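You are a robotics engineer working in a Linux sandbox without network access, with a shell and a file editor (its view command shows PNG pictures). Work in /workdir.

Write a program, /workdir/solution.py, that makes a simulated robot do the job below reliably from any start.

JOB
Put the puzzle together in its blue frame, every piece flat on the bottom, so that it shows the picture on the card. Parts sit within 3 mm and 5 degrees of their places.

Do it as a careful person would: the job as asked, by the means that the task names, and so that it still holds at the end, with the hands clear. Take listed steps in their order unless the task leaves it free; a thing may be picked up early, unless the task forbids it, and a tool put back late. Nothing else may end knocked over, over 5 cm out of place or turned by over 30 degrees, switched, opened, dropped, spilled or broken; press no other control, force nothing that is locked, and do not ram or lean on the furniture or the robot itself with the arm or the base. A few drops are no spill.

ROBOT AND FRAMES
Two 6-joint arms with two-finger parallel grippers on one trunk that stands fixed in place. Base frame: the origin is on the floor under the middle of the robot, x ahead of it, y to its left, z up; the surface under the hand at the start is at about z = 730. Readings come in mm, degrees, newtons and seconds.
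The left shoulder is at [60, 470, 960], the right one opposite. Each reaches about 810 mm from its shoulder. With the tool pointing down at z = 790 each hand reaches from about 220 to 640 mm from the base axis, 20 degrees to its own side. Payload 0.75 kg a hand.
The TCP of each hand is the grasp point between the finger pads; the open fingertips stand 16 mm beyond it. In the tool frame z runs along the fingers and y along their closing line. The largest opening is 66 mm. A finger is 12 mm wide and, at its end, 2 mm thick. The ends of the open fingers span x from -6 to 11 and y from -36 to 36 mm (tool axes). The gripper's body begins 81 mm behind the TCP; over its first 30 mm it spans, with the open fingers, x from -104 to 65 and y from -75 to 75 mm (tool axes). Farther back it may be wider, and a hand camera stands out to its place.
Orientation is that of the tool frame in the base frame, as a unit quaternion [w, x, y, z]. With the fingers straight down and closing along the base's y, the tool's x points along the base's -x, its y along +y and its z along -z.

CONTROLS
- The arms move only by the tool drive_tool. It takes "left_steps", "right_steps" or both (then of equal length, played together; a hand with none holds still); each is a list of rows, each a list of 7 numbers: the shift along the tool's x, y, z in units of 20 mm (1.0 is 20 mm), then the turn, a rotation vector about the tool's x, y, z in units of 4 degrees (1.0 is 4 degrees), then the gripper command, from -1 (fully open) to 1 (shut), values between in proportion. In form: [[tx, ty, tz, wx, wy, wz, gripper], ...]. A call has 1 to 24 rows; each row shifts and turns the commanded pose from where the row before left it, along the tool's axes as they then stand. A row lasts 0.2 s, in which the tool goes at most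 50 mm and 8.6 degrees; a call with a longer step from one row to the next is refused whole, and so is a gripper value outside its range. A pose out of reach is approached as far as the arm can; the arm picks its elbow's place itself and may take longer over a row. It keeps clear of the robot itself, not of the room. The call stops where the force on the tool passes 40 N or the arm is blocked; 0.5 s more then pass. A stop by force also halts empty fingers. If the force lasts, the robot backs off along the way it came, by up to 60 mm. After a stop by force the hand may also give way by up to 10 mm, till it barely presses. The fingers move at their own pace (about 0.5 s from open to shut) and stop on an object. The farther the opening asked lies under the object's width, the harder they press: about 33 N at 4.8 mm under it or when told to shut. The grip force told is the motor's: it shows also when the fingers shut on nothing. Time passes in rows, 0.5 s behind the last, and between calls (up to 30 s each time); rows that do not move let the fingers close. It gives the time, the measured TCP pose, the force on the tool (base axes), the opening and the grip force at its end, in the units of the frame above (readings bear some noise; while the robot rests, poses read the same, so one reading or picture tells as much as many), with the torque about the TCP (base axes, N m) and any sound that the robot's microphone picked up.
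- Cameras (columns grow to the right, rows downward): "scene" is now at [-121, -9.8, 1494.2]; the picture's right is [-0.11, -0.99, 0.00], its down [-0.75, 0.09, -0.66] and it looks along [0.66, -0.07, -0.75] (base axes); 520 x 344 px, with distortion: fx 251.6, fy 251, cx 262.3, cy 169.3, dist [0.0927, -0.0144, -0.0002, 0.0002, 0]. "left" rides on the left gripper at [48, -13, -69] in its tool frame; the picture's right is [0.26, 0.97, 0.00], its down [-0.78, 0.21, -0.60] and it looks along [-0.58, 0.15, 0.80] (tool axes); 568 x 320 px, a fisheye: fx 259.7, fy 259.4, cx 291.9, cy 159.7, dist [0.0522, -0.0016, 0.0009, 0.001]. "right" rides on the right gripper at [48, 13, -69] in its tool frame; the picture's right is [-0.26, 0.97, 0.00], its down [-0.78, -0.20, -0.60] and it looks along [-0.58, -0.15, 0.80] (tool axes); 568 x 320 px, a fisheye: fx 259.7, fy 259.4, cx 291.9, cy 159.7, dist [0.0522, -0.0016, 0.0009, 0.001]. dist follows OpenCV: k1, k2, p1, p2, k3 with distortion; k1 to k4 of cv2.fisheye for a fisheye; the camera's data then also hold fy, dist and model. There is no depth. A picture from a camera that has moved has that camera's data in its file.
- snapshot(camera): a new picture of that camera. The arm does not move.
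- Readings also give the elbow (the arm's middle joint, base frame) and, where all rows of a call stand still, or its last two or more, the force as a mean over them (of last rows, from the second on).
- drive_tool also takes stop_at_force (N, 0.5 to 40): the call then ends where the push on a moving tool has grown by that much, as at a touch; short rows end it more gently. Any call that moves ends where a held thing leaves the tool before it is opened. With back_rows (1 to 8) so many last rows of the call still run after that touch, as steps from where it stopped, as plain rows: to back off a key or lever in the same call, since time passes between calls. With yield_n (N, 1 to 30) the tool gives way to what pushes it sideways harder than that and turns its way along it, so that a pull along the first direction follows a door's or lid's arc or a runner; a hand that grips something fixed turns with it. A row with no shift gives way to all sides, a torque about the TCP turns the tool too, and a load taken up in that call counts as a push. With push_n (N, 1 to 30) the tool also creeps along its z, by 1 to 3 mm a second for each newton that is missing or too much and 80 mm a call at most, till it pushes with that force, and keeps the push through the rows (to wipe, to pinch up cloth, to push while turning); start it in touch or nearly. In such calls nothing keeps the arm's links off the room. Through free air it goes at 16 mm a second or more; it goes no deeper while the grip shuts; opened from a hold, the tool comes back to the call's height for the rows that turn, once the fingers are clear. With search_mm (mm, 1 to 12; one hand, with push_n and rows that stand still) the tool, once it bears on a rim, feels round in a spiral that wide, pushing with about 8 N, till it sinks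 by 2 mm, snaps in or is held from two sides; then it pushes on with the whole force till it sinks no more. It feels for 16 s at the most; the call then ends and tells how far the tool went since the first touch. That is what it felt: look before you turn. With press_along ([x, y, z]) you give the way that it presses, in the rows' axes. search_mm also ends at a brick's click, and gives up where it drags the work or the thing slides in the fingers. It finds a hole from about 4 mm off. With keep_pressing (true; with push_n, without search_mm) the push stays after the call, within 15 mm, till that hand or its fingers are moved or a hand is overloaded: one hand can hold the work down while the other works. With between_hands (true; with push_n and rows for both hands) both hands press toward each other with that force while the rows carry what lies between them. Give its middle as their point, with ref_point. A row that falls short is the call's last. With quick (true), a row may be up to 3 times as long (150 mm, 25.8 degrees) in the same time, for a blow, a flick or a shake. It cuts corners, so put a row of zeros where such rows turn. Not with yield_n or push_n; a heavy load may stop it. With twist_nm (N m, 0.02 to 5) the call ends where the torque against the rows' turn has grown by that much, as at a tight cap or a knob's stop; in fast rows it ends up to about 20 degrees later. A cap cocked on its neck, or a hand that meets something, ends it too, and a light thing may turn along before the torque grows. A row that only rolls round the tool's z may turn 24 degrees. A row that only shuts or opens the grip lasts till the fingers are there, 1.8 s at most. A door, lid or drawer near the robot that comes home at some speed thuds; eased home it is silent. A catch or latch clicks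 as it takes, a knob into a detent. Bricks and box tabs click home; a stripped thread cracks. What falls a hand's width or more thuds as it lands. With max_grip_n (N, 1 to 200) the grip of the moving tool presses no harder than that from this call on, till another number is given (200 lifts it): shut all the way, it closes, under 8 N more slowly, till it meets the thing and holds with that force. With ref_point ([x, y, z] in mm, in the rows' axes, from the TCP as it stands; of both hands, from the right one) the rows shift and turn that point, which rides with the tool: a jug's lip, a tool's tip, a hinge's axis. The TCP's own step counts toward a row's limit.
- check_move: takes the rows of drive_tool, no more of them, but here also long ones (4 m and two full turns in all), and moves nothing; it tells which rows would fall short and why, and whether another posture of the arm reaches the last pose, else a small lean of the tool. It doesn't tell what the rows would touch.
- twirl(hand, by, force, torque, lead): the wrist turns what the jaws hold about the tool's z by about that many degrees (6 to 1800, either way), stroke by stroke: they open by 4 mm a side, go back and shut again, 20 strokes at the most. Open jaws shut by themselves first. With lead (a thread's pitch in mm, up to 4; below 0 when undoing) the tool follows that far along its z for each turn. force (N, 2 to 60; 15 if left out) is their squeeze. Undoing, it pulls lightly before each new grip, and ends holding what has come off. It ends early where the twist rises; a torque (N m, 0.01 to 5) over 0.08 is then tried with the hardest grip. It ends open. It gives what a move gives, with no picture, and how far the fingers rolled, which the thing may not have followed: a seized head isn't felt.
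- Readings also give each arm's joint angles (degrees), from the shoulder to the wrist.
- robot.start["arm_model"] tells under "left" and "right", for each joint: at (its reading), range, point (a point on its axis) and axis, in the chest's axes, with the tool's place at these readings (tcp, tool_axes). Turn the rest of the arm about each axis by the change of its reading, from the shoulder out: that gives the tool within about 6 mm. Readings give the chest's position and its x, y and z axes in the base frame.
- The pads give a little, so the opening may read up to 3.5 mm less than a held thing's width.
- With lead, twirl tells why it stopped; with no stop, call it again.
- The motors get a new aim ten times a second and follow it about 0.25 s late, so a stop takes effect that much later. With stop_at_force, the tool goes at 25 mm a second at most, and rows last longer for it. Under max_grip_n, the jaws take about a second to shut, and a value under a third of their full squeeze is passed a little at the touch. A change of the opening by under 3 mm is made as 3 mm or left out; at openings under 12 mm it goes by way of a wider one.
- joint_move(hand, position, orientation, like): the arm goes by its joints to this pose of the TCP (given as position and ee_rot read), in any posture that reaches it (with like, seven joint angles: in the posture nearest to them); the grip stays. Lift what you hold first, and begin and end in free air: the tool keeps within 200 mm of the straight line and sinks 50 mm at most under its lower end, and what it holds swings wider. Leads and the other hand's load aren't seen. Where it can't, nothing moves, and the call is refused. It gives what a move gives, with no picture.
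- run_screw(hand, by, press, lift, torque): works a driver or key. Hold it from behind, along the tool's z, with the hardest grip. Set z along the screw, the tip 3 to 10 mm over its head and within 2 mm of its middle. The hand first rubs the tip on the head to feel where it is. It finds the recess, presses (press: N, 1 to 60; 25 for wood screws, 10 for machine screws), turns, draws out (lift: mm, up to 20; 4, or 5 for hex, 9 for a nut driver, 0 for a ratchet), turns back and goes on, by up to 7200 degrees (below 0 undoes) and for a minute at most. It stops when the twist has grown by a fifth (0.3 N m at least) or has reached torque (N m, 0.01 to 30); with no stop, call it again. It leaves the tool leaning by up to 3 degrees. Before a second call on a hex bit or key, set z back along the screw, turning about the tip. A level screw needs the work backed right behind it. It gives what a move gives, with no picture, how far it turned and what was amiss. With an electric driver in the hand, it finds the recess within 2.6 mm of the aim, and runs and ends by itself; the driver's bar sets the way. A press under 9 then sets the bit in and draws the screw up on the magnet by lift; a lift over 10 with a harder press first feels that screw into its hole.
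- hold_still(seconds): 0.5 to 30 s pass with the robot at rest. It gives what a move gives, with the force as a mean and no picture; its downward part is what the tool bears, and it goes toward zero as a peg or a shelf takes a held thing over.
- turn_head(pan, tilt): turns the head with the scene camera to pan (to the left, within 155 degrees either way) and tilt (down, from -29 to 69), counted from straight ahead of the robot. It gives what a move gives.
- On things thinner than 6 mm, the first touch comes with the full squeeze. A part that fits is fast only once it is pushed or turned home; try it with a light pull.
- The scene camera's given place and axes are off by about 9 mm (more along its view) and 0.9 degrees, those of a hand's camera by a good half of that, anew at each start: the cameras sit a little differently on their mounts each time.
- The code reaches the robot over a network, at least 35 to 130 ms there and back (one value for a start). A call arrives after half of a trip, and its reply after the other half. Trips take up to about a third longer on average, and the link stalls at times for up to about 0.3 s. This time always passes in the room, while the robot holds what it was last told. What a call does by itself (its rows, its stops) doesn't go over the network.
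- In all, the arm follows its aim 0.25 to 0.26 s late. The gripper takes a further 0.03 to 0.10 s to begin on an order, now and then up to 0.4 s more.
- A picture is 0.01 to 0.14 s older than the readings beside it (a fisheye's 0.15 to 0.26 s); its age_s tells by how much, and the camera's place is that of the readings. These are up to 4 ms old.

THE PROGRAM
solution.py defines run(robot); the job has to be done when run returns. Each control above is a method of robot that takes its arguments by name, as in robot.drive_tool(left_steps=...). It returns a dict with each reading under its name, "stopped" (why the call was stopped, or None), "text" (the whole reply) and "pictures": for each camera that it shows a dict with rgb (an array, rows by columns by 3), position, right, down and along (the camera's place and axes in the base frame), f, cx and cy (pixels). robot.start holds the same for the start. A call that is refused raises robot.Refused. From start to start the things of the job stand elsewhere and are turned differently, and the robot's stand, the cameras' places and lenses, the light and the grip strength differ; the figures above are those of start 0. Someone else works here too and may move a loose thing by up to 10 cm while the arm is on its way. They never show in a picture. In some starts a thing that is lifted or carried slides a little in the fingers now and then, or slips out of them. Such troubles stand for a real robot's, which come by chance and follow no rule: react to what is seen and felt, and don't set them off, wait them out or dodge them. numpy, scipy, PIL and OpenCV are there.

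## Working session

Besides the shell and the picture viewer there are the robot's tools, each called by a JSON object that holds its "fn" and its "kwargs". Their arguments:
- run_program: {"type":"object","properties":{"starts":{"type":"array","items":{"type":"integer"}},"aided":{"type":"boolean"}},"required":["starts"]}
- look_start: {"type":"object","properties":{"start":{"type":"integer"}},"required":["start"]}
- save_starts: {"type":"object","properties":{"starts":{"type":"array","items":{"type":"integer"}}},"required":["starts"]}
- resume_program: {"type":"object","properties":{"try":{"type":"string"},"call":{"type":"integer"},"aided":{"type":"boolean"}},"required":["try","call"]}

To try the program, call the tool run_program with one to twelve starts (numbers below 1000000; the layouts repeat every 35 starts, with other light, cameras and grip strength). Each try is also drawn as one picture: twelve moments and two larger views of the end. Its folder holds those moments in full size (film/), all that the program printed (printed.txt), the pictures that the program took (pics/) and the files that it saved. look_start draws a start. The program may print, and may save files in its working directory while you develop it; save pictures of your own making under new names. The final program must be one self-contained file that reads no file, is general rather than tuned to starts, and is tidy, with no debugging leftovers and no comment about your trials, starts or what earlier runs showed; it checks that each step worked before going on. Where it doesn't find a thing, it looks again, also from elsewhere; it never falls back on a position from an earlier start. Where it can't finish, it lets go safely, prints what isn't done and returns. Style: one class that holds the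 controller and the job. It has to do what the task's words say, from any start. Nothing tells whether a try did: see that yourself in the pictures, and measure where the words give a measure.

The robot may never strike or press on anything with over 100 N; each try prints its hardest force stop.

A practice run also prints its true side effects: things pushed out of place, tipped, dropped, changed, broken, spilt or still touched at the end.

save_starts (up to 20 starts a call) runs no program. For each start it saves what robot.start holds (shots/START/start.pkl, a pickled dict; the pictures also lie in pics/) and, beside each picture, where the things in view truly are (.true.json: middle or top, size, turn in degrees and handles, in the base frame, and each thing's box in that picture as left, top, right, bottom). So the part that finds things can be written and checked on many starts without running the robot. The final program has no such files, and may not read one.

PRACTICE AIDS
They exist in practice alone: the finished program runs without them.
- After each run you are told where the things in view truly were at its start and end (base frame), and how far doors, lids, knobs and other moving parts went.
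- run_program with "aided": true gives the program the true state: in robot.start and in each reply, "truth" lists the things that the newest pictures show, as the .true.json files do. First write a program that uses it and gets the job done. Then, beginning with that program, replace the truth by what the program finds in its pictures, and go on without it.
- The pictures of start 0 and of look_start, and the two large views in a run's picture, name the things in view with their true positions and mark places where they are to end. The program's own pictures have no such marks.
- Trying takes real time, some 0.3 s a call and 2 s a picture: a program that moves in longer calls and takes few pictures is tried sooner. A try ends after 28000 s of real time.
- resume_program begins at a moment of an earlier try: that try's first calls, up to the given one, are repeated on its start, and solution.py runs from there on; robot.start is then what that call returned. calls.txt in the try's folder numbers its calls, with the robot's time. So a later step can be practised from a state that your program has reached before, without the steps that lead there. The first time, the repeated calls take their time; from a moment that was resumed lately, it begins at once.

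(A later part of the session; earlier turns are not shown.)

{"fn": "run_program", "kwargs": {"starts": [1001,2035,3177,4212,5314,6120,7000,8019,9046,10522,11123,12054]}}

```text
start 1001: the program ran to its end; ended at 722 s after 598 calls; force stops 0; side effects: none; picture: runs/024_start1001/film.png
truly, at the start (base frame, mm): puzzle piece middle [332.0, 136.0, 747.0], turned 6.0 degrees; puzzle piece middle [328.0, 40.0, 747.0], turned 68.0 degrees; puzzle piece middle [441.0, -405.0, 747.0], turned -2.0 degrees; puzzle piece middle [414.0, 185.0, 747.0], turned -153.0 degrees; puzzle piece middle [579.0, -603.0, 738.0], turned 60.0 degrees; puzzle piece middle [356.0, -582.0, 738.0], turned 124.0 degrees; puzzle piece middle [603.0, 182.0, 746.0], turned -13.0 degrees; puzzle piece middle [448.0, -573.0, 743.0], turned -7.0 degrees; puzzle piece middle [630.0, 90.0, 738.0], turned 102.0 degrees; puzzle piece middle [434.0, 64.0, 747.0], turned 133.0 degrees; puzzle piece middle [540.0, -342.0, 747.0], turned -163.0 degrees; puzzle piece middle [336.0, -354.0, 747.0], turned 83.0 degrees; puzzle frame middle [430.0, -175.0, 745.0], turned -90.0 degrees; cream project board middle [430.0, -175.0, 737.0], turned -90.0 degrees
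truly, at the end (base frame, mm): puzzle piece middle [380.0, -104.0, 752.0], turned -90.0 degrees; puzzle piece middle [431.0, -97.0, 752.0], turned -90.0 degrees; puzzle piece middle [482.0, -104.0, 752.0], turned -90.0 degrees; puzzle piece middle [387.0, -148.0, 752.0], turned -89.0 degrees; puzzle piece middle [431.0, -148.0, 752.0], turned -90.0 degrees; puzzle piece middle [475.0, -148.0, 752.0], turned -90.0 degrees; puzzle piece middle [381.0, -199.0, 752.0], turned -90.0 degrees; puzzle piece middle [431.0, -199.0, 752.0], turned -90.0 degrees; puzzle piece middle [482.0, -199.0, 752.0], turned -90.0 degrees; puzzle piece middle [387.0, -248.0, 752.0], turned -90.0 degrees; puzzle piece middle [431.0, -242.0, 752.0], turned -91.0 degrees; puzzle piece middle [475.0, -249.0, 752.0], turned -90.0 degrees
The puzzle is complete.

start 2035: the program ran to its end; ended at 709 s after 557 calls; force stops 0; side effects: none; picture: runs/024_start2035/film.png
truly, at the start (base frame, mm): puzzle piece middle [382.0, 186.0, 747.0], turned 6.0 degrees; puzzle piece middle [375.0, 70.0, 747.0], turned 104.0 degrees; puzzle piece middle [476.0, -333.0, 747.0], turned 43.0 degrees; puzzle piece middle [603.0, 282.0, 738.0], turned -121.0 degrees; puzzle piece middle [634.0, -451.0, 747.0], turned -27.0 degrees; puzzle piece middle [391.0, -529.0, 738.0], turned -146.0 degrees; puzzle piece middle [449.0, 272.0, 743.0], turned 100.0 degrees; puzzle piece middle [494.0, -504.0, 745.0], turned -176.0 degrees; puzzle piece middle [566.0, 182.0, 747.0], turned 26.0 degrees; puzzle piece middle [539.0, 83.0, 747.0], turned -44.0 degrees; puzzle piece middle [630.0, -263.0, 747.0], turned -15.0 degrees; puzzle piece middle [381.0, -321.0, 747.0], turned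 79.0 degrees; puzzle frame middle [480.0, -125.0, 745.0], turned -90.0 degrees; cream project board middle [480.0, -125.0, 737.0], turned -90.0 degrees
truly, at the end (base frame, mm): puzzle piece middle [429.0, -56.0, 752.0], turned -90.0 degrees; puzzle piece middle [480.0, -49.0, 752.0], turned -90.0 degrees; puzzle piece middle [531.0, -55.0, 752.0], turned -90.0 degrees; puzzle piece middle [436.0, -99.0, 752.0], turned -90.0 degrees; puzzle piece middle [480.0, -99.0, 752.0], turned -89.0 degrees; puzzle piece middle [524.0, -99.0, 752.0], turned -90.0 degrees; puzzle piece middle [430.0, -150.0, 752.0], turned -90.0 degrees; puzzle piece middle [481.0, -150.0, 752.0], turned -90.0 degrees; puzzle piece middle [531.0, -150.0, 752.0], turned -90.0 degrees; puzzle piece middle [437.0, -200.0, 752.0], turned -90.0 degrees; puzzle piece middle [481.0, -193.0, 752.0], turned -90.0 degrees; puzzle piece middle [525.0, -200.0, 752.0], turned -90.0 degrees
The puzzle is complete.

start 3177: the program ran to its end; ended at 774 s after 621 calls; force stops 0; side effects: none; picture: runs/024_start3177/film.png
truly, at the start (base frame, mm): puzzle piece middle [366.0, 200.0, 747.0], turned 170.0 degrees; puzzle piece middle [375.0, 120.0, 747.0], turned 104.0 degrees; puzzle piece middle [630.0, -127.0, 747.0], turned -119.0 degrees; puzzle piece middle [634.0, 99.0, 747.0], turned -136.0 degrees; puzzle piece middle [520.0, -360.0, 747.0], turned 35.0 degrees; puzzle piece middle [408.0, -474.0, 743.0], turned -52.0 degrees; puzzle piece middle [477.0, 216.0, 747.0], turned 147.0 degrees; puzzle piece middle [671.0, -432.0, 744.0], turned -109.0 degrees; puzzle piece middle [595.0, 300.0, 746.0], turned 128.0 degrees; puzzle piece middle [480.0, 113.0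, 747.0], turned 179.0 degrees; puzzle piece middle [642.0, -219.0, 747.0], turned -3.0 degrees; puzzle piece middle [381.0, -271.0, 747.0], turned 79.0 degrees; puzzle frame middle [480.0, -75.0, 745.0], turned -90.0 degrees; cream project board middle [480.0, -75.0, 737.0], turned -90.0 degrees
truly, at the end (base frame, mm): puzzle piece middle [429.0, -4.0, 752.0], turned -90.0 degrees; puzzle piece middle [480.0, 3.0, 752.0], turned -90.0 degrees; puzzle piece middle [531.0, -4.0, 752.0], turned -90.0 degrees; puzzle piece middle [436.0, -48.0, 752.0], turned -89.0 degrees; puzzle piece middle [480.0, -48.0, 752.0], turned -90.0 degrees; puzzle piece middle [524.0, -48.0, 752.0], turned -90.0 degrees; puzzle piece middle [430.0, -98.0, 752.0], turned -90.0 degrees; puzzle piece middle [480.0, -99.0, 752.0], turned -90.0 degrees; puzzle piece middle [531.0, -99.0, 752.0], turned -91.0 degrees; puzzle piece middle [436.0, -148.0, 752.0], turned -91.0 degrees; puzzle piece middle [480.0, -142.0, 752.0], turned -90.0 degrees; puzzle piece middle [524.0, -149.0, 752.0], turned -90.0 degrees; box of coloured card middle [345.0, -880.0, 769.0], turned 180.0 degrees
The puzzle is complete.

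start 4212: the program ran to its end; ended at 3310 s after 3230 calls; force stops 1, the hardest at 42 N; side effects: none; picture: runs/024_start4212/film.png
truly, at the start (base frame, mm): puzzle piece middle [331.0, 212.0, 747.0], turned -24.0 degrees; puzzle piece middle [574.0, 5.0, 747.0], turned 18.0 degrees; puzzle piece middle [437.0, -269.0, 747.0], turned 7.0 degrees; puzzle piece middle [463.0, 113.0, 747.0], turned 20.0 degrees; puzzle piece middle [580.0, -510.0, 738.0], turned -170.0 degrees; puzzle piece middle [325.0, -392.0, 747.0], turned 1.0 degrees; puzzle piece middle [439.0, 325.0, 743.0], turned 102.0 degrees; puzzle piece middle [436.0, -419.0, 747.0], turned 124.0 degrees; puzzle piece middle [622.0, 268.0, 744.0], turned 1.0 degrees; puzzle piece middle [513.0, 221.0, 747.0], turned 47.0 degrees; puzzle piece middle [552.0, -277.0, 747.0], turned -45.0 degrees; puzzle piece middle [345.0, -300.0, 747.0], turned -163.0 degrees; puzzle frame middle [430.0, -75.0, 745.0], turned -90.0 degrees; cream project board middle [430.0, -75.0, 737.0], turned -90.0 degrees
truly, at the end (base frame, mm): puzzle piece middle [336.0, 212.0, 747.0], turned -24.0 degrees; puzzle piece middle [362.0, 116.0, 747.0], turned -45.0 degrees; puzzle piece middle [439.0, -9.0, 752.0], turned -106.0 degrees; puzzle piece middle [467.0, 113.0, 747.0], turned 20.0 degrees; puzzle piece middle [580.0, -510.0, 738.0], turned -170.0 degrees; puzzle piece middle [480.0, -47.0, 752.0], turned -90.0 degrees; puzzle piece middle [442.0, 328.0, 743.0], turned 107.0 degrees; puzzle piece middle [440.0, -419.0, 747.0], turned 124.0 degrees; puzzle piece middle [628.0, 268.0, 744.0], turned 0.0 degrees; puzzle piece middle [518.0, 222.0, 747.0], turned 47.0 degrees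; puzzle piece middle [557.0, -277.0, 747.0], turned -45.0 degrees; puzzle piece middle [349.0, -299.0, 747.0], turned -163.0 degrees; box of coloured card middle [295.0, -880.0, 769.0], turned 180.0 degrees
Not done: pieces [0, 1, 2, 3, 4, 5, 6, 7, 8, 9, 10, 11] are not in their places.

start 5314: the program ran to its end; ended at 665 s after 591 calls; force stops 0; side effects: none; picture: runs/024_start5314/film.png
truly, at the start (base frame, mm): puzzle piece middle [316.0, 266.0, 747.0], turned 99.0 degrees; puzzle piece middle [328.0, 101.0, 747.0], turned 29.0 degrees; puzzle piece middle [418.0, -311.0, 747.0], turned -174.0 degrees; puzzle piece middle [447.0, 241.0, 747.0], turned 110.0 degrees; puzzle piece middle [599.0, -481.0, 743.0], turned -85.0 degrees; puzzle piece middle [341.0, -464.0, 744.0], turned 141.0 degrees; puzzle piece middle [528.0, 348.0, 738.0], turned 114.0 degrees; puzzle piece middle [595.0, -385.0, 747.0], turned -70.0 degrees; puzzle piece middle [370.0, 367.0, 738.0], turned -98.0 degrees; puzzle piece middle [624.0, 165.0, 743.0], turned -46.0 degrees; puzzle piece middle [583.0, -148.0, 747.0], turned 130.0 degrees; puzzle piece middle [313.0, -252.0, 747.0], turned 31.0 degrees; puzzle frame middle [430.0, -75.0, 745.0], turned -90.0 degrees; cream project board middle [430.0, -75.0, 737.0], turned -90.0 degrees
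truly, at the end (base frame, mm): puzzle piece middle [379.0, -4.0, 752.0], turned -90.0 degrees; puzzle piece middle [430.0, 2.0, 752.0], turned -91.0 degrees; puzzle piece middle [481.0, -5.0, 752.0], turned -90.0 degrees; puzzle piece middle [386.0, -48.0, 752.0], turned -91.0 degrees; puzzle piece middle [430.0, -48.0, 752.0], turned -90.0 degrees; puzzle piece middle [474.0, -48.0, 752.0], turned -90.0 degrees; puzzle piece middle [378.0, -99.0, 752.0], turned -90.0 degrees; puzzle piece middle [429.0, -99.0, 752.0], turned -91.0 degrees; puzzle piece middle [480.0, -99.0, 752.0], turned -90.0 degrees; puzzle piece middle [385.0, -148.0, 752.0], turned -91.0 degrees; puzzle piece middle [429.0, -142.0, 752.0], turned -90.0 degrees; puzzle piece middle [473.0, -149.0, 752.0], turned -91.0 degrees; box of coloured card middle [295.0, -880.0, 769.0], turned 180.0 degrees
The puzzle is complete.

start 6120: the program ran to its end; ended at 705 s after 601 calls; force stops 0; side effects: none; picture: runs/024_start6120/film.png
truly, at the start (base frame, mm): puzzle piece middle [228.0, 208.0, 747.0], turned -34.0 degrees; puzzle piece middle [226.0, 50.0, 747.0], turned -85.0 degrees; puzzle piece middle [338.0, -295.0, 747.0], turned -142.0 degrees; puzzle piece middle [481.0, 47.0, 747.0], turned -135.0 degrees; puzzle piece middle [473.0, -444.0, 747.0], turned -174.0 degrees; puzzle piece middle [246.0, -532.0, 742.0], turned 56.0 degrees; puzzle piece middle [331.0, 260.0, 744.0], turned -68.0 degrees; puzzle piece middle [271.0, -428.0, 747.0], turned 56.0 degrees; puzzle piece middle [425.0, 214.0, 747.0], turned 59.0 degrees; puzzle piece middle [354.0, 61.0, 747.0], turned -45.0 degrees; puzzle piece middle [449.0, -333.0, 747.0], turned -37.0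 degrees; puzzle piece middle [217.0, -333.0, 747.0], turned 103.0 degrees; puzzle frame middle [330.0, -125.0, 745.0], turned -90.0 degrees; cream project board middle [330.0, -125.0, 737.0], turned -90.0 degrees
truly, at the end (base frame, mm): puzzle piece middle [280.0, -54.0, 752.0], turned -90.0 degrees; puzzle piece middle [330.0, -47.0, 752.0], turned -90.0 degrees; puzzle piece middle [381.0, -55.0, 752.0], turned -90.0 degrees; puzzle piece middle [286.0, -98.0, 752.0], turned -90.0 degrees; puzzle piece middle [330.0, -98.0, 752.0], turned -90.0 degrees; puzzle piece middle [374.0, -98.0, 752.0], turned -90.0 degrees; puzzle piece middle [279.0, -148.0, 752.0], turned -90.0 degrees; puzzle piece middle [330.0, -149.0, 752.0], turned -90.0 degrees; puzzle piece middle [381.0, -149.0, 752.0], turned -90.0 degrees; puzzle piece middle [286.0, -198.0, 752.0], turned -90.0 degrees; puzzle piece middle [330.0, -191.0, 752.0], turned -91.0 degrees; puzzle piece middle [374.0, -199.0, 752.0], turned -91.0 degrees
The puzzle is complete.

start 7000: the program ran to its end; ended at 623 s after 577 calls; force stops 0; side effects: none; picture: runs/024_start7000/film.png
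truly, at the start (base frame, mm): puzzle piece middle [315.0, 137.0, 747.0], turned -67.0 degrees; puzzle piece middle [325.0, -30.0, 747.0], turned 104.0 degrees; puzzle piece middle [458.0, -497.0, 747.0], turned -56.0 degrees; puzzle piece middle [556.0, -18.0, 747.0], turned 111.0 degrees; puzzle piece middle [569.0, -600.0, 746.0], turned -85.0 degrees; puzzle piece middle [327.0, -506.0, 747.0], turned -90.0 degrees; puzzle piece middle [629.0, 134.0, 743.0], turned -177.0 degrees; puzzle piece middle [415.0, -635.0, 738.0], turned -105.0 degrees; puzzle piece middle [499.0, 127.0, 747.0], turned 86.0 degrees; puzzle piece middle [416.0, 52.0, 747.0], turned -14.0 degrees; puzzle piece middle [605.0, -378.0, 746.0], turned -10.0 degrees; puzzle piece middle [340.0, -426.0, 747.0], turned -103.0 degrees; puzzle frame middle [430.0, -225.0, 745.0], turned -90.0 degrees; cream project board middle [430.0, -225.0, 737.0], turned -90.0 degrees
truly, at the end (base frame, mm): puzzle piece middle [380.0, -154.0, 752.0], turned -90.0 degrees; puzzle piece middle [431.0, -148.0, 752.0], turned -90.0 degrees; puzzle piece middle [481.0, -155.0, 752.0], turned -90.0 degrees; puzzle piece middle [387.0, -198.0, 752.0], turned -90.0 degrees; puzzle piece middle [431.0, -198.0, 752.0], turned -90.0 degrees; puzzle piece middle [475.0, -198.0, 752.0], turned -90.0 degrees; puzzle piece middle [380.0, -248.0, 752.0], turned -90.0 degrees; puzzle piece middle [430.0, -249.0, 752.0], turned -91.0 degrees; puzzle piece middle [481.0, -250.0, 752.0], turned -90.0 degrees; puzzle piece middle [386.0, -298.0, 752.0], turned -90.0 degrees; puzzle piece middle [430.0, -292.0, 752.0], turned -90.0 degrees; puzzle piece middle [474.0, -299.0, 752.0], turned -91.0 degrees; puzzle frame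 middle [430.0, -225.0, 745.0], turned -90.0 degrees; cream project board middle [430.0, -225.0, 737.0], turned -90.0 degrees
The puzzle is complete.

start 8019: the program ran to its end; ended at 577 s after 528 calls; force stops 0; side effects: none; picture: runs/024_start8019/film.png
truly, at the start (base frame, mm): puzzle piece middle [232.0, 36.0, 747.0], turned 6.0 degrees; puzzle piece middle [490.0, -178.0, 747.0], turned -36.0 degrees; puzzle piece middle [411.0, -491.0, 747.0], turned 118.0 degrees; puzzle piece middle [471.0, -76.0, 747.0], turned -31.0 degrees; puzzle piece middle [394.0, -626.0, 747.0], turned 142.0 degrees; puzzle piece middle [223.0, -647.0, 747.0], turned -148.0 degrees; puzzle piece middle [309.0, 174.0, 738.0], turned 29.0 degrees; puzzle piece middle [516.0, -612.0, 744.0], turned -92.0 degrees; puzzle piece middle [460.0, 34.0, 747.0], turned 37.0 degrees; puzzle piece middle [319.0, -30.0, 747.0], turned -61.0 degrees; puzzle piece middle [485.0, -376.0, 747.0], turned 8.0 degrees; puzzle piece middle [211.0, -541.0, 747.0], turned -27.0 degrees; puzzle frame middle [330.0, -275.0, 745.0], turned -90.0 degrees; cream project board middle [330.0, -275.0, 737.0], turned -90.0 degrees; harbour picture card middle [660.0, -257.0, 841.0], turned -99.0 degrees
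truly, at the end (base frame, mm): puzzle piece middle [281.0, -204.0, 752.0], turned -90.0 degrees; puzzle piece middle [331.0, -197.0, 752.0], turned -90.0 degrees; puzzle piece middle [382.0, -204.0, 752.0], turned -90.0 degrees; puzzle piece middle [287.0, -247.0, 752.0], turned -90.0 degrees; puzzle piece middle [331.0, -247.0, 752.0], turned -90.0 degrees; puzzle piece middle [375.0, -248.0, 752.0], turned -90.0 degrees; puzzle piece middle [281.0, -298.0, 752.0], turned -90.0 degrees; puzzle piece middle [331.0, -298.0, 752.0], turned -90.0 degrees; puzzle piece middle [382.0, -299.0, 752.0], turned -90.0 degrees; puzzle piece middle [287.0, -348.0, 752.0], turned -90.0 degrees; puzzle piece middle [331.0, -341.0, 752.0], turned -90.0 degrees; puzzle piece middle [375.0, -348.0, 752.0], turned -91.0 degrees; puzzle frame middle [331.0, -274.0, 745.0], turned -90.0 degrees; cream project board middle [330.0, -275.0, 737.0], turned -90.0 degrees; harbour picture card middle [660.0, -257.0, 841.0], turned -99.0 degrees
The puzzle is complete.

start 9046: the program ran to its end; ended at 869 s after 714 calls; force stops 0; side effects: none; picture: runs/024_start9046/film.png
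truly, at the start (base frame, mm): puzzle piece middle [312.0, 179.0, 747.0], turned -39.0 degrees; puzzle piece middle [325.0, 70.0, 747.0], turned 104.0 degrees; puzzle piece middle [570.0, -152.0, 747.0], turned 1.0 degrees; puzzle piece middle [570.0, 48.0, 747.0], turned 45.0 degrees; puzzle piece middle [577.0, -472.0, 747.0], turned -174.0 degrees; puzzle piece middle [361.0, -461.0, 747.0], turned 92.0 degrees; puzzle piece middle [498.0, 162.0, 747.0], turned 52.0 degrees; puzzle piece middle [444.0, -477.0, 747.0], turned -179.0 degrees; puzzle piece middle [588.0, 193.0, 747.0], turned -113.0 degrees; puzzle piece middle [424.0, 75.0, 747.0], turned -87.0 degrees; puzzle piece middle [516.0, -358.0, 747.0], turned -6.0 degrees; puzzle piece middle [416.0, -389.0, 747.0], turned 86.0 degrees; puzzle frame middle [430.0, -125.0, 745.0], turned -90.0 degrees; cream project board middle [430.0, -125.0, 737.0], turned -90.0 degrees; harbour picture card middle [724.0, -81.0, 841.0], turned -88.0 degrees
truly, at the end (base frame, mm): puzzle piece middle [381.0, -54.0, 752.0], turned -90.0 degrees; puzzle piece middle [431.0, -47.0, 752.0], turned -90.0 degrees; puzzle piece middle [482.0, -54.0, 752.0], turned -90.0 degrees; puzzle piece middle [387.0, -97.0, 752.0], turned -89.0 degrees; puzzle piece middle [431.0, -97.0, 752.0], turned -90.0 degrees; puzzle piece middle [475.0, -97.0, 752.0], turned -90.0 degrees; puzzle piece middle [381.0, -148.0, 752.0], turned -90.0 degrees; puzzle piece middle [431.0, -148.0, 752.0], turned -90.0 degrees; puzzle piece middle [482.0, -148.0, 752.0], turned -90.0 degrees; puzzle piece middle [387.0, -198.0, 752.0], turned -90.0 degrees; puzzle piece middle [431.0, -191.0, 752.0], turned -90.0 degrees; puzzle piece middle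 [475.0, -198.0, 752.0], turned -90.0 degrees
The puzzle is complete.

start 10522: the program ran to its end; ended at 613 s after 575 calls; force stops 0; side effects: none; picture: runs/024_start10522/film.png
truly, at the start (base frame, mm): puzzle piece middle [221.0, 110.0, 747.0], turned 173.0 degrees; puzzle piece middle [225.0, -30.0, 747.0], turned 104.0 degrees; puzzle piece middle [337.0, -419.0, 747.0], turned 7.0 degrees; puzzle piece middle [524.0, 26.0, 743.0], turned 16.0 degrees; puzzle piece middle [471.0, -579.0, 747.0], turned -155.0 degrees; puzzle piece middle [250.0, -626.0, 738.0], turned -101.0 degrees; puzzle piece middle [325.0, 132.0, 747.0], turned -108.0 degrees; puzzle piece middle [342.0, -599.0, 746.0], turned 81.0 degrees; puzzle piece middle [427.0, 128.0, 747.0], turned -31.0 degrees; puzzle piece middle [440.0, -37.0, 747.0], turned 159.0 degrees; puzzle piece middle [485.0, -427.0, 747.0], turned 115.0 degrees; puzzle piece middle [254.0, -436.0, 747.0], turned -13.0 degrees; puzzle frame middle [330.0, -225.0, 745.0], turned -90.0 degrees; cream project board middle [330.0, -225.0, 737.0], turned -90.0 degrees; harbour picture card middle [676.0, -255.0, 841.0], turned -87.0 degrees
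truly, at the end (base frame, mm): puzzle piece middle [279.0, -155.0, 752.0], turned -91.0 degrees; puzzle piece middle [330.0, -149.0, 752.0], turned -90.0 degrees; puzzle piece middle [381.0, -156.0, 752.0], turned -90.0 degrees; puzzle piece middle [286.0, -199.0, 752.0], turned -90.0 degrees; puzzle piece middle [330.0, -199.0, 752.0], turned -90.0 degrees; puzzle piece middle [374.0, -199.0, 752.0], turned -90.0 degrees; puzzle piece middle [279.0, -250.0, 752.0], turned -91.0 degrees; puzzle piece middle [330.0, -250.0, 752.0], turned -90.0 degrees; puzzle piece middle [381.0, -250.0, 752.0], turned -90.0 degrees; puzzle piece middle [286.0, -299.0, 752.0], turned -90.0 degrees; puzzle piece middle [330.0, -293.0, 752.0], turned -90.0 degrees; puzzle piece middle [374.0, -300.0, 752.0], turned -90.0 degrees; puzzle frame middle [330.0, -225.0, 745.0], turned -90.0 degrees
The puzzle is complete.

start 11123: the program ran to its end; ended at 721 s after 645 calls; force stops 0; side effects: none; picture: runs/024_start11123/film.png
truly, at the start (base frame, mm): puzzle piece middle [282.0, 136.0, 747.0], turned 6.0 degrees; puzzle piece middle [273.0, 65.0, 747.0], turned -91.0 degrees; puzzle piece middle [498.0, -445.0, 747.0], turned 173.0 degrees; puzzle piece middle [525.0, 56.0, 747.0], turned -65.0 degrees; puzzle piece middle [527.0, -541.0, 747.0], turned 58.0 degrees; puzzle piece middle [299.0, -560.0, 744.0], turned -42.0 degrees; puzzle piece middle [380.0, 135.0, 747.0], turned -11.0 degrees; puzzle piece middle [398.0, -513.0, 747.0], turned 25.0 degrees; puzzle piece middle [500.0, 174.0, 747.0], turned -46.0 degrees; puzzle piece middle [403.0, 52.0, 747.0], turned -104.0 degrees; puzzle piece middle [448.0, -348.0, 747.0], turned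 136.0 degrees; puzzle piece middle [265.0, -348.0, 747.0], turned -49.0 degrees; puzzle frame middle [380.0, -175.0, 745.0], turned -90.0 degrees; cream project board middle [380.0, -175.0, 737.0], turned -90.0 degrees; harbour picture card middle [682.0, -245.0, 841.0], turned -90.0 degrees
truly, at the end (base frame, mm): puzzle piece middle [330.0, -105.0, 752.0], turned -90.0 degrees; puzzle piece middle [381.0, -98.0, 752.0], turned -90.0 degrees; puzzle piece middle [432.0, -105.0, 752.0], turned -90.0 degrees; puzzle piece middle [337.0, -148.0, 752.0], turned -90.0 degrees; puzzle piece middle [381.0, -148.0, 752.0], turned -90.0 degrees; puzzle piece middle [425.0, -148.0, 752.0], turned -90.0 degrees; puzzle piece middle [330.0, -199.0, 752.0], turned -90.0 degrees; puzzle piece middle [381.0, -199.0, 752.0], turned -90.0 degrees; puzzle piece middle [432.0, -199.0, 752.0], turned -90.0 degrees; puzzle piece middle [337.0, -249.0, 752.0], turned -90.0 degrees; puzzle piece middle [381.0, -242.0, 752.0], turned -90.0 degrees; puzzle piece middle [425.0, -249.0, 752.0], turned -91.0 degrees
The puzzle is complete.

start 12054: the program ran to its end; ended at 642 s after 552 calls; force stops 0; side effects: none; picture: runs/024_start12054/film.png
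truly, at the start (base frame, mm): puzzle piece middle [283.0, 156.0, 747.0], turned 29.0 degrees; puzzle piece middle [275.0, 70.0, 747.0], turned 104.0 degrees; puzzle piece middle [405.0, -291.0, 747.0], turned -97.0 degrees; puzzle piece middle [409.0, 172.0, 747.0], turned 75.0 degrees; puzzle piece middle [507.0, -501.0, 746.0], turned 28.0 degrees; puzzle piece middle [275.0, -442.0, 747.0], turned 1.0 degrees; puzzle piece middle [464.0, 284.0, 738.0], turned -54.0 degrees; puzzle piece middle [357.0, -468.0, 747.0], turned -16.0 degrees; puzzle piece middle [537.0, 47.0, 747.0], turned -63.0 degrees; puzzle piece middle [285.0, 262.0, 744.0], turned -79.0 degrees; puzzle piece middle [511.0, -297.0, 747.0], turned 153.0 degrees; puzzle piece middle [535.0, -163.0, 747.0], turned 53.0 degrees; puzzle frame middle [380.0, -125.0, 745.0], turned -90.0 degrees; cream project board middle [380.0, -125.0, 737.0], turned -90.0 degrees
truly, at the end (base frame, mm): puzzle piece middle [330.0, -54.0, 752.0], turned -90.0 degrees; puzzle piece middle [380.0, -47.0, 752.0], turned -91.0 degrees; puzzle piece middle [431.0, -54.0, 752.0], turned -90.0 degrees; puzzle piece middle [336.0, -98.0, 752.0], turned -91.0 degrees; puzzle piece middle [380.0, -98.0, 752.0], turned -90.0 degrees; puzzle piece middle [424.0, -98.0, 752.0], turned -90.0 degrees; puzzle piece middle [329.0, -148.0, 752.0], turned -90.0 degrees; puzzle piece middle [380.0, -149.0, 752.0], turned -91.0 degrees; puzzle piece middle [431.0, -150.0, 752.0], turned -90.0 degrees; puzzle piece middle [336.0, -198.0, 752.0], turned -90.0 degrees; puzzle piece middle [380.0, -191.0, 752.0], turned -91.0 degrees; puzzle piece middle [424.0, -199.0, 752.0], turned -91.0 degrees
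The puzzle is complete.
```

```bash
cd /workdir; ls runs | tail -15; ls runs/024_start4212 | head; cat runs/024_start4212/printed.txt | tail -20; head -150 runs/024_start4212/calls.txt | cut -c1-200
```

```text
023_start49
023_start62
023_start91
024_start1001
024_start10522
024_start11123
024_start12054
024_start2035
024_start3177
024_start4212
024_start5314
024_start6120
024_start7000
024_start8019
024_start9046
calls.txt
film
film.png
pics
printed.txt
solution.py
Not done: pieces [0, 1, 2, 3, 4, 5, 6, 7, 8, 9, 10, 11] are not in their places.
1 2.4 s drive_tool
2 3.4 s drive_tool
3 5.4 s drive_tool
4 7.9 s drive_tool
5 8.0 s snapshot
6 10.1 s drive_tool
7 10.3 s snapshot
8 13.1 s drive_tool
9 13.3 s snapshot
10 16.3 s drive_tool
11 16.4 s snapshot
12 21.5 s drive_tool
13 21.6 s snapshot
14 25.9 s drive_tool
15 26.0 s snapshot
16 30.5 s drive_tool
17 33.8 s drive_tool
18 34.0 s snapshot
19 35.4 s drive_tool
20 35.5 s snapshot
21 37.4 s drive_tool
22 37.5 s snapshot
23 43.4 s drive_tool
24 48.9 s drive_tool
25 50.1 s drive_tool
26 50.2 s snapshot
27 59.4 s drive_tool
28 59.5 s snapshot
29 61.8 s drive_tool
30 62.0 s snapshot
31 66.2 s drive_tool
32 66.4 s snapshot
33 70.2 s drive_tool
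34 74.0 s drive_tool
35 74.2 s snapshot
36 77.1 s drive_tool
37 77.3 s snapshot
38 79.6 s drive_tool
39 79.8 s snapshot
40 81.5 s drive_tool
41 81.6 s snapshot
42 84.8 s drive_tool
43 84.9 s snapshot
44 90.2 s drive_tool
45 90.3 s snapshot
46 93.5 s drive_tool
47 93.6 s snapshot
48 95.2 s drive_tool
49 97.3 s drive_tool
50 97.4 s snapshot
51 99.5 s drive_tool
52 99.6 s snapshot
53 101.0 s drive_tool
54 101.2 s snapshot
55 103.0 s drive_tool
56 104.4 s drive_tool
57 104.5 s snapshot
58 108.5 s drive_tool
59 108.7 s snapshot
60 110.2 s drive_tool
61 110.3 s snapshot
62 111.8 s drive_tool
63 111.9 s snapshot
64 113.4 s drive_tool
65 113.5 s snapshot
66 114.6 s drive_tool
67 114.7 s snapshot
68 115.8 s drive_tool
69 115.9 s snapshot
70 117.0 s drive_tool
71 117.1 s snapshot
72 119.2 s drive_tool
73 120.6 s drive_tool
74 120.8 s snapshot
75 120.9 s check_move
76 122.2 s drive_tool
77 125.6 s drive_tool
78 125.7 s snapshot
79 127.7 s drive_tool
80 127.8 s snapshot
81 129.0 s drive_tool
82 129.2 s snapshot
83 130.5 s drive_tool
84 130.6 s snapshot
85 131.8 s drive_tool
86 132.0 s snapshot
87 133.3 s drive_tool
88 134.7 s drive_tool
89 134.8 s snapshot
90 140.3 s drive_tool
91 145.3 s drive_tool
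92 145.5 s snapshot
93 147.0 s drive_tool
94 147.1 s snapshot
95 148.4 s drive_tool
96 148.7 s snapshot
97 150.7 s drive_tool
98 150.8 s snapshot
99 154.1 s drive_tool
100 154.3 s snapshot
101 155.3 s drive_tool
102 155.4 s snapshot
103 156.9 s drive_tool
104 157.0 s snapshot
105 158.1 s drive_tool
106 158.2 s snapshot
107 159.5 s drive_tool
108 160.9 s drive_tool
109 161.0 s snapshot
110 162.8 s drive_tool
111 162.9 s snapshot
112 167.2 s drive_tool
113 172.7 s drive_tool
114 175.3 s drive_tool
115 175.4 s snapshot
116 175.6 s snapshot
117 177.1 s drive_tool
118 181.1 s drive_tool
119 185.3 s drive_tool
120 185.5 s snapshot
121 186.9 s drive_tool
122 189.6 s drive_tool
123 192.8 s drive_tool
124 196.0 s drive_tool
125 197.5 s drive_tool
126 199.0 s drive_tool
127 200.4 s drive_tool
128 201.9 s drive_tool
129 202.0 s snapshot
130 203.5 s drive_tool
131 204.8 s drive_tool
132 204.9 s snapshot
133 206.3 s drive_tool
134 208.9 s drive_tool
135 212.1 s drive_tool
136 215.3 s drive_tool
137 216.8 s drive_tool
138 218.2 s drive_tool
139 219.6 s drive_tool
140 221.1 s drive_tool
141 222.5 s drive_tool
142 223.9 s drive_tool
143 224.1 s snapshot
144 225.6 s drive_tool
145 226.8 s drive_tool
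146 226.9 s snapshot
147 228.3 s drive_tool
148 230.7 s drive_tool
149 233.9 s drive_tool
150 237.2 s drive_tool
```

View /workdir/runs/024_start4212/film.png

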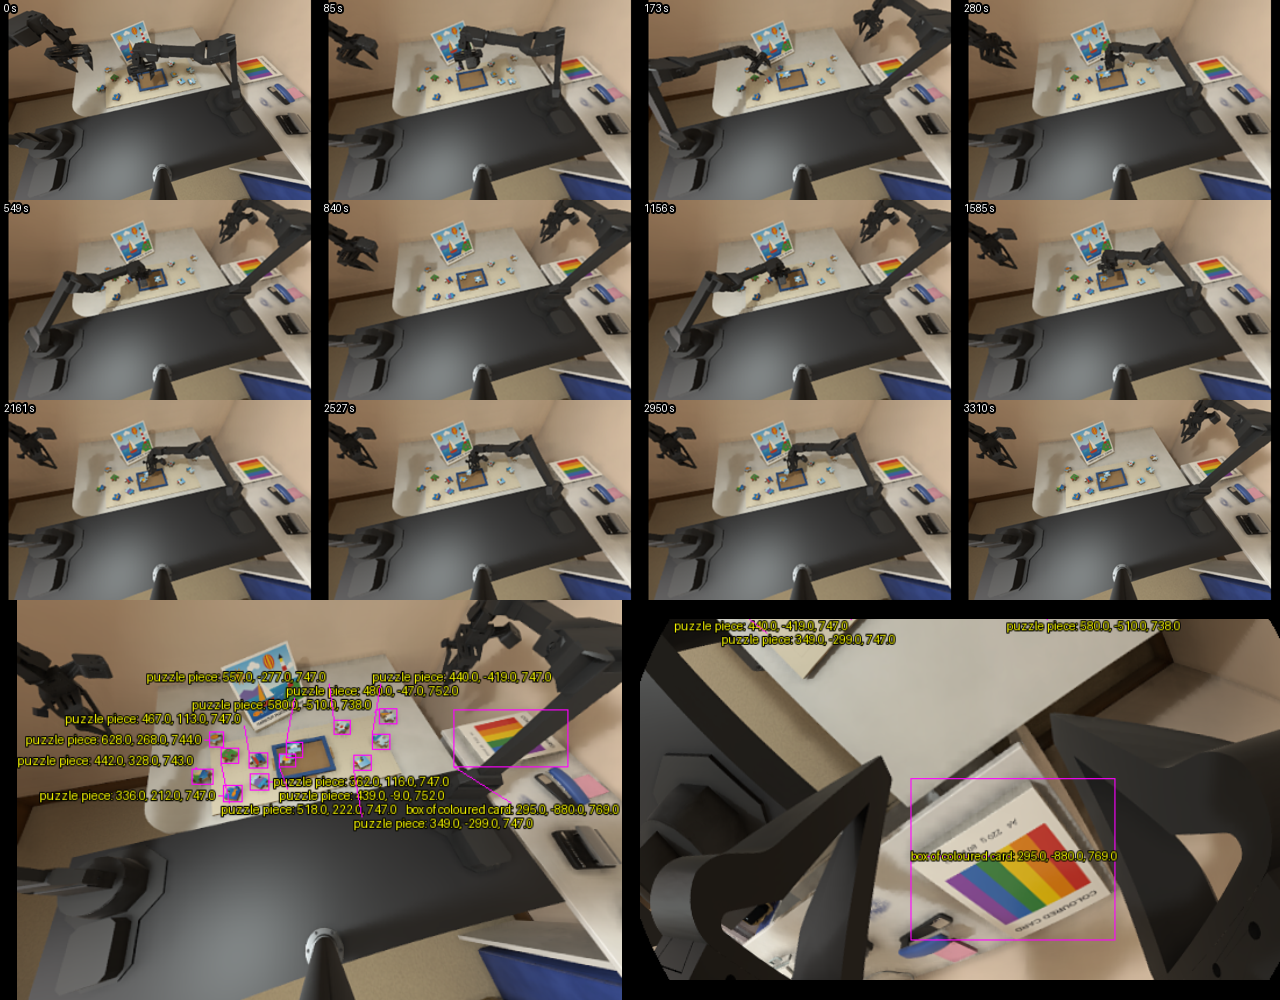

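```bash
cd /workdir/dev; cat mk.sh e0.py; wc -l src/*; cat src/60_job.py
```

```text
#!/bin/bash
cd /workdir/dev; cat src/[0-8]*.py src/dbg.py $1 > ../solution.py; python -m py_compile ../solution.py
def run(robot): spied(robot, PuzzleJob, 'run')
  412 src/00_head.py
  192 src/10_motion.py
  291 src/20_vision.py
  203 src/30_survey.py
  145 src/40_plan.py
  288 src/50_hands.py
  223 src/60_job.py
   27 src/dbg.py
 1781 total

    # ---- Checking ----

    def book(self, view, piece, guess):
        """Fit a piece at its seat, or else near a guess, and book it as placed if it lies flat
        between its neighbours, otherwise as loose. Its pose in the frame, or None if it isn't seen."""
        self.placed.pop(piece, None)
        self.loose.pop(piece, None)
        model, seat = self.models[piece], self.seat(piece)
        fit = self.fit_seated(view, piece, seat)
        if fit.support < 0.75:
            fit = max(fit, self.fit_piece(view, piece, guess), key=lambda each: each.support)
        if fit.support < 0.5:
            self.note("SEAT unseen", piece, fit.support)
            return None
        place = inverse(self.puzzle) @ fit.pose
        self.note("SEAT", piece, change_of(place, model.centre), fit.support, apply(place, model.outline)[:, 2].max())
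        if self.is_flat(piece, place) and self.distance(piece, inverse(seat) @ place) < 3.5:
            self.placed[piece] = nudge(change_of(place, model.centre) * (1, 1, 0, 0, 0, 1), model.centre)
        else:
            self.loose[piece] = SimpleNamespace(pose=fit.pose, quality=1.0 + 0.3 * fit.support, doubt=0.0)
        return place

    def is_flat(self, piece, place):
        return apply(place, self.models[piece].outline)[:, 2].max() < 1.7

    def is_hooked(self, piece, place):
        """Whether a piece at a pose in the frame is near enough to its seat to be pressed home."""
        return self.distance(piece, inverse(self.seat(piece)) @ place) < 6 and self.sunk(piece, place) > 2

    def distance(self, piece, place):
        """How far a pose is from the piece's place, in mm; a turn counts in the tolerances' ratio."""
        x, y, _, _, _, yaw = change_of(place, self.models[piece].centre)
        return max(np.hypot(x, y), abs(yaw) * 3 / 5)

    def press(self, piece, place):
        """Press a piece down with shut fingers and push it to its place. The arm used, or None."""
        spot = self.models[piece].centre + np.r_[np.clip(place[2, :2] * 150, -9, 9), 0]
        rotations = [upright(heading, lean) for heading in range(0, 360, 45) for lean in (5, 15, 25)]
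        touches = [SimpleNamespace(tool=pose(spot - rotation @ TIP, rotation)) for rotation in rotations]
        choices = [(3 * touch.tool[2, 0] + self.effort(arm, self.frame @ touch.tool) / 100, arm, touch)
                   for arm in self.arms.values() for touch in touches]
        for _, arm, touch in self.options(piece, self.frame, choices, loose=False)[:6]:
            if self.allowed(arm, self.frame @ touch.tool):
                break
        else:
            return None
        self.set_opening(arm, 0.0)
        self.puzzle, (x, y, height) = self.frame, apply(place, spot) - spot
        if (self.travel(arm, self.frame @ pose((x, y, 32)) @ touch.tool)
                and self.sight_puzzle(self.look(arm), tracking=False)
                and self.step(arm, self.puzzle @ pose((x, y, height + 5)) @ touch.tool)
                and self.step(arm, self.puzzle @ pose((x, y, -1)) @ touch.tool, pace=2.0, learn=0)):
            self.slide_tip(arm, self.puzzle[:2, :2] @ (-x, -y), shake=not self.is_flat(piece, place))
        self.rise(arm, 40)
        self.set_opening(arm, FULL_OPENING)
        return arm

    def slide_tip(self, arm, shift, shake):
        """Bear down with the fingertips and move them by a level shift, after a shake if asked."""
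        tip = apply(self.tool(arm), TIP)
        goal = tip[:2] + shift
        for _ in range(1 + shake):
            self.rub(arm, tip, 5.0, spiral((0, 0), 2.0) if shake else np.zeros((2, 2)))
            tip = apply(self.tool(arm), TIP)
        for extra in (1.5, 2.5, 3.5, 4.5):
            miss = goal - tip[:2]
            self.note("SHOVE", shift, miss, tip[2])
            if np.linalg.norm(miss) < 0.7:
                break
            self.rub(arm, tip, 3.5, np.outer(np.linspace(0.25, 1, 4), miss + extra * unit(miss)))
            tip = apply(self.tool(arm), TIP)

    def settle(self, arm, piece, guess, tolerance):
        """Check a piece in the frame from where the arm is, and press it home if it stands proud
        or lies off its place. True if it was right at the first look."""
        for attempt in range(4):
            view = self.look(arm)
            place = self.book(view, piece, guess) if self.sight_puzzle(view, tracking=False) else None
            if place is None:
                self.recover(piece, apply(guess, self.models[piece].centre))
                return False
            if piece in self.placed and self.distance(piece, place) < tolerance:
                return attempt == 0
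            if attempt == 3 or not self.is_hooked(piece, place):
                return False
            self.note("PRESS", piece)
            guess, arm = self.puzzle @ place, self.press(piece, place)
            if not arm:
                return False

    def check(self, piece, guess, tolerance):
        """Go and settle a piece that should be at its seat. True if it was right."""
        self.checks.append(piece)
        view = self.view_spot(apply(self.frame, self.models[piece].centre), 130, self.checks.count(piece) - 1,
                              leans=(5, 15, 25))
        self.puzzle = self.frame
        return bool(view) and self.settle(view.arm, piece, guess, tolerance)

    def recover(self, piece, spot):
        """Look for a piece that went astray near a spot."""
        self.note("RECOVER", piece, spot)
        self.placed.pop(piece, None)
        self.loose.pop(piece, None)
        for variant in range(4):
            view = self.view_spot(np.r_[spot[:2], FACE_HEIGHT], 230 - 50 * (variant % 2), variant)
            if view and (piece in self.note_pieces(view, spot[:2], (150, 150))
                         or self.note_fallen(view, piece, spot[:2])):
                return

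    def inspect(self, tolerance):
        """Look at each piece in the frame from close above, and correct those that need it.
        True if all were right."""
        due = list(self.placed)
        for variant, aside in itertools.product(range(2), (-50, 50)):
            group = [piece for piece in due if self.models[piece].centre[0] * aside > 0]
            view = group and self.view_spot(apply(self.frame, (aside, 0, 0)), 160, variant, (15, 25))
            self.puzzle = self.frame
            if not view or not self.sight_puzzle(view, tracking=False):
                continue
            for piece in group:
                fit = self.fit_seated(view, piece, self.placed[piece])
                place = inverse(self.puzzle) @ fit.pose
                self.note("CHECKED", piece, change_of(place, self.models[piece].centre), fit.support, fit.doubt, change_of(self.placed[piece], self.models[piece].centre)[[0, 1, 5]])
                if (fit.support > 0.6 and self.is_flat(piece, place)
                        and self.distance(piece, self.placed[piece]) < tolerance):
                    due.remove(piece)
        self.note("DOUBTED", due)
        return all([self.check(piece, self.frame @ self.placed[piece], tolerance) for piece in due])

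    # ---- The job ----

    def move_piece(self, piece, arm, grip, rest):
        """Take a piece into the frame or to a resting pose, and see what became of it.
        False if the pieces in the frame may have been disturbed."""
        origin = self.centre_of(piece)
        clear = piece not in self.loose_in_frame()
        self.note("== piece", piece, arm.hand, grip.facing, np.degrees(np.arccos(-grip.tool[2, 2])).round(), rest is not None, origin)
        if not self.pick(arm, piece, grip):
            if piece not in self.loose:
                self.recover(piece, origin)
            return clear
        if rest is None and self.insert(arm):
            self.release(arm)
            return self.settle(arm, piece, self.loose[piece].pose, tolerance=4.0) and clear
        if rest is None:
            self.note("INSERT FAILED")
            self.failures.append((piece, arm.hand, id(grip)))
            self.rise(arm, 30)
            clear, rest = False, self.refuge(arm) if self.sight_held(arm, self.look(arm)) else None
        rested = rest is not None and self.put_down(arm, rest)
        if not rested:
            self.put_down_here(arm)
        spot = self.tool(arm)[:3, 3]
        self.release(arm)
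        if not (rested and self.sight_piece(arm, piece, search=False)):
            self.recover(piece, spot)
        return clear

    def refuge(self, arm):
        """The easiest resting pose for the held piece, or None."""
        centre = self.models[arm.held.piece].centre
        rests = [pose(spot, turn("z", yaw)) @ pose(-centre)
                 for spot in self.resting_places(arm.held.piece)[::3] for yaw in range(0, 360, 45)]
        tools = [rest @ inverse(arm.held.pose) for rest in rests]
        costs = [self.strain(arm.hand, tool) + self.effort(arm, tool) / 100 for tool in tools]
        for index in np.argsort(costs)[:5]:
            if costs[index] < np.inf and self.allowed(arm, tools[index]):
                return rests[index]
        return None

    def assemble(self):
        """Put in all the pieces, and inspect the puzzle till it is right."""
        sought, inspections, undisturbed = [], 0, True
        for _ in range(MOST_MOVES):
            left = [piece for piece in ORDER if piece not in self.placed]
            hooked = [piece for piece, known in self.loose.items() if self.checks.count(piece) < 2
                      and self.is_hooked(piece, inverse(self.frame) @ known.pose)]
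            if hooked:
                self.check(hooked[0], self.loose[hooked[0]].pose, tolerance=4.0)
            elif not left:
                inspections += 1
                if inspections > 4 or self.inspect(tolerance=2.0):
                    return
            elif left[0] not in self.loose and sought.count(left[0]) < 2:
                sought.append(left[0])
                self.survey(left[:1])
            elif not undisturbed and set(left) <= set(self.loose) - set(self.loose_in_frame()):
                self.inspect(tolerance=4.0)
                undisturbed = True
            elif move := self.next_move():
                undisturbed &= self.move_piece(move[0], *move[1])
            else:
                return

    def loose_in_frame(self):
        """The loose pieces that lie in the frame or on top of it."""
        return [piece for piece in self.loose
                if (abs(apply(inverse(self.frame), self.centre_of(piece))[:2]) < RIM_OUTER).all()]

    def run(self):
        """Find the frame, the card and the pieces, do the puzzle, and take the hands away."""
        if not self.find_fingertips():
            print("Not done, no piece is in place: the cameras could not make out the fingertips.")
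            return
        views = self.calibrate()
        if not views:
            print("Not done, no piece is in place: the blue frame was not found.")
            return
        for view in views:
            self.note_pieces(view, self.frame[:2, 3], (300, 500))
        self.survey(PIECES)
        self.note("frame", self.frame[:3, 3], "card", self.card is not None, {i: round(float(k.quality), 2) for i, k in self.loose.items()})
        self.assemble()
        for arm in self.arms.values():
            if not arm.parked:
                self.park(arm)
        left = [piece for piece in PIECES
                if piece not in self.placed or self.distance(piece, self.placed[piece]) > 3]
        print(f"Not done: pieces {left} are not in their places." if left else "The puzzle is complete.")

    def note(self, *values):
        print(self.robot.t, *[round(float(v), 2) if isinstance(v, (float, np.floating)) else v for v in values])
```

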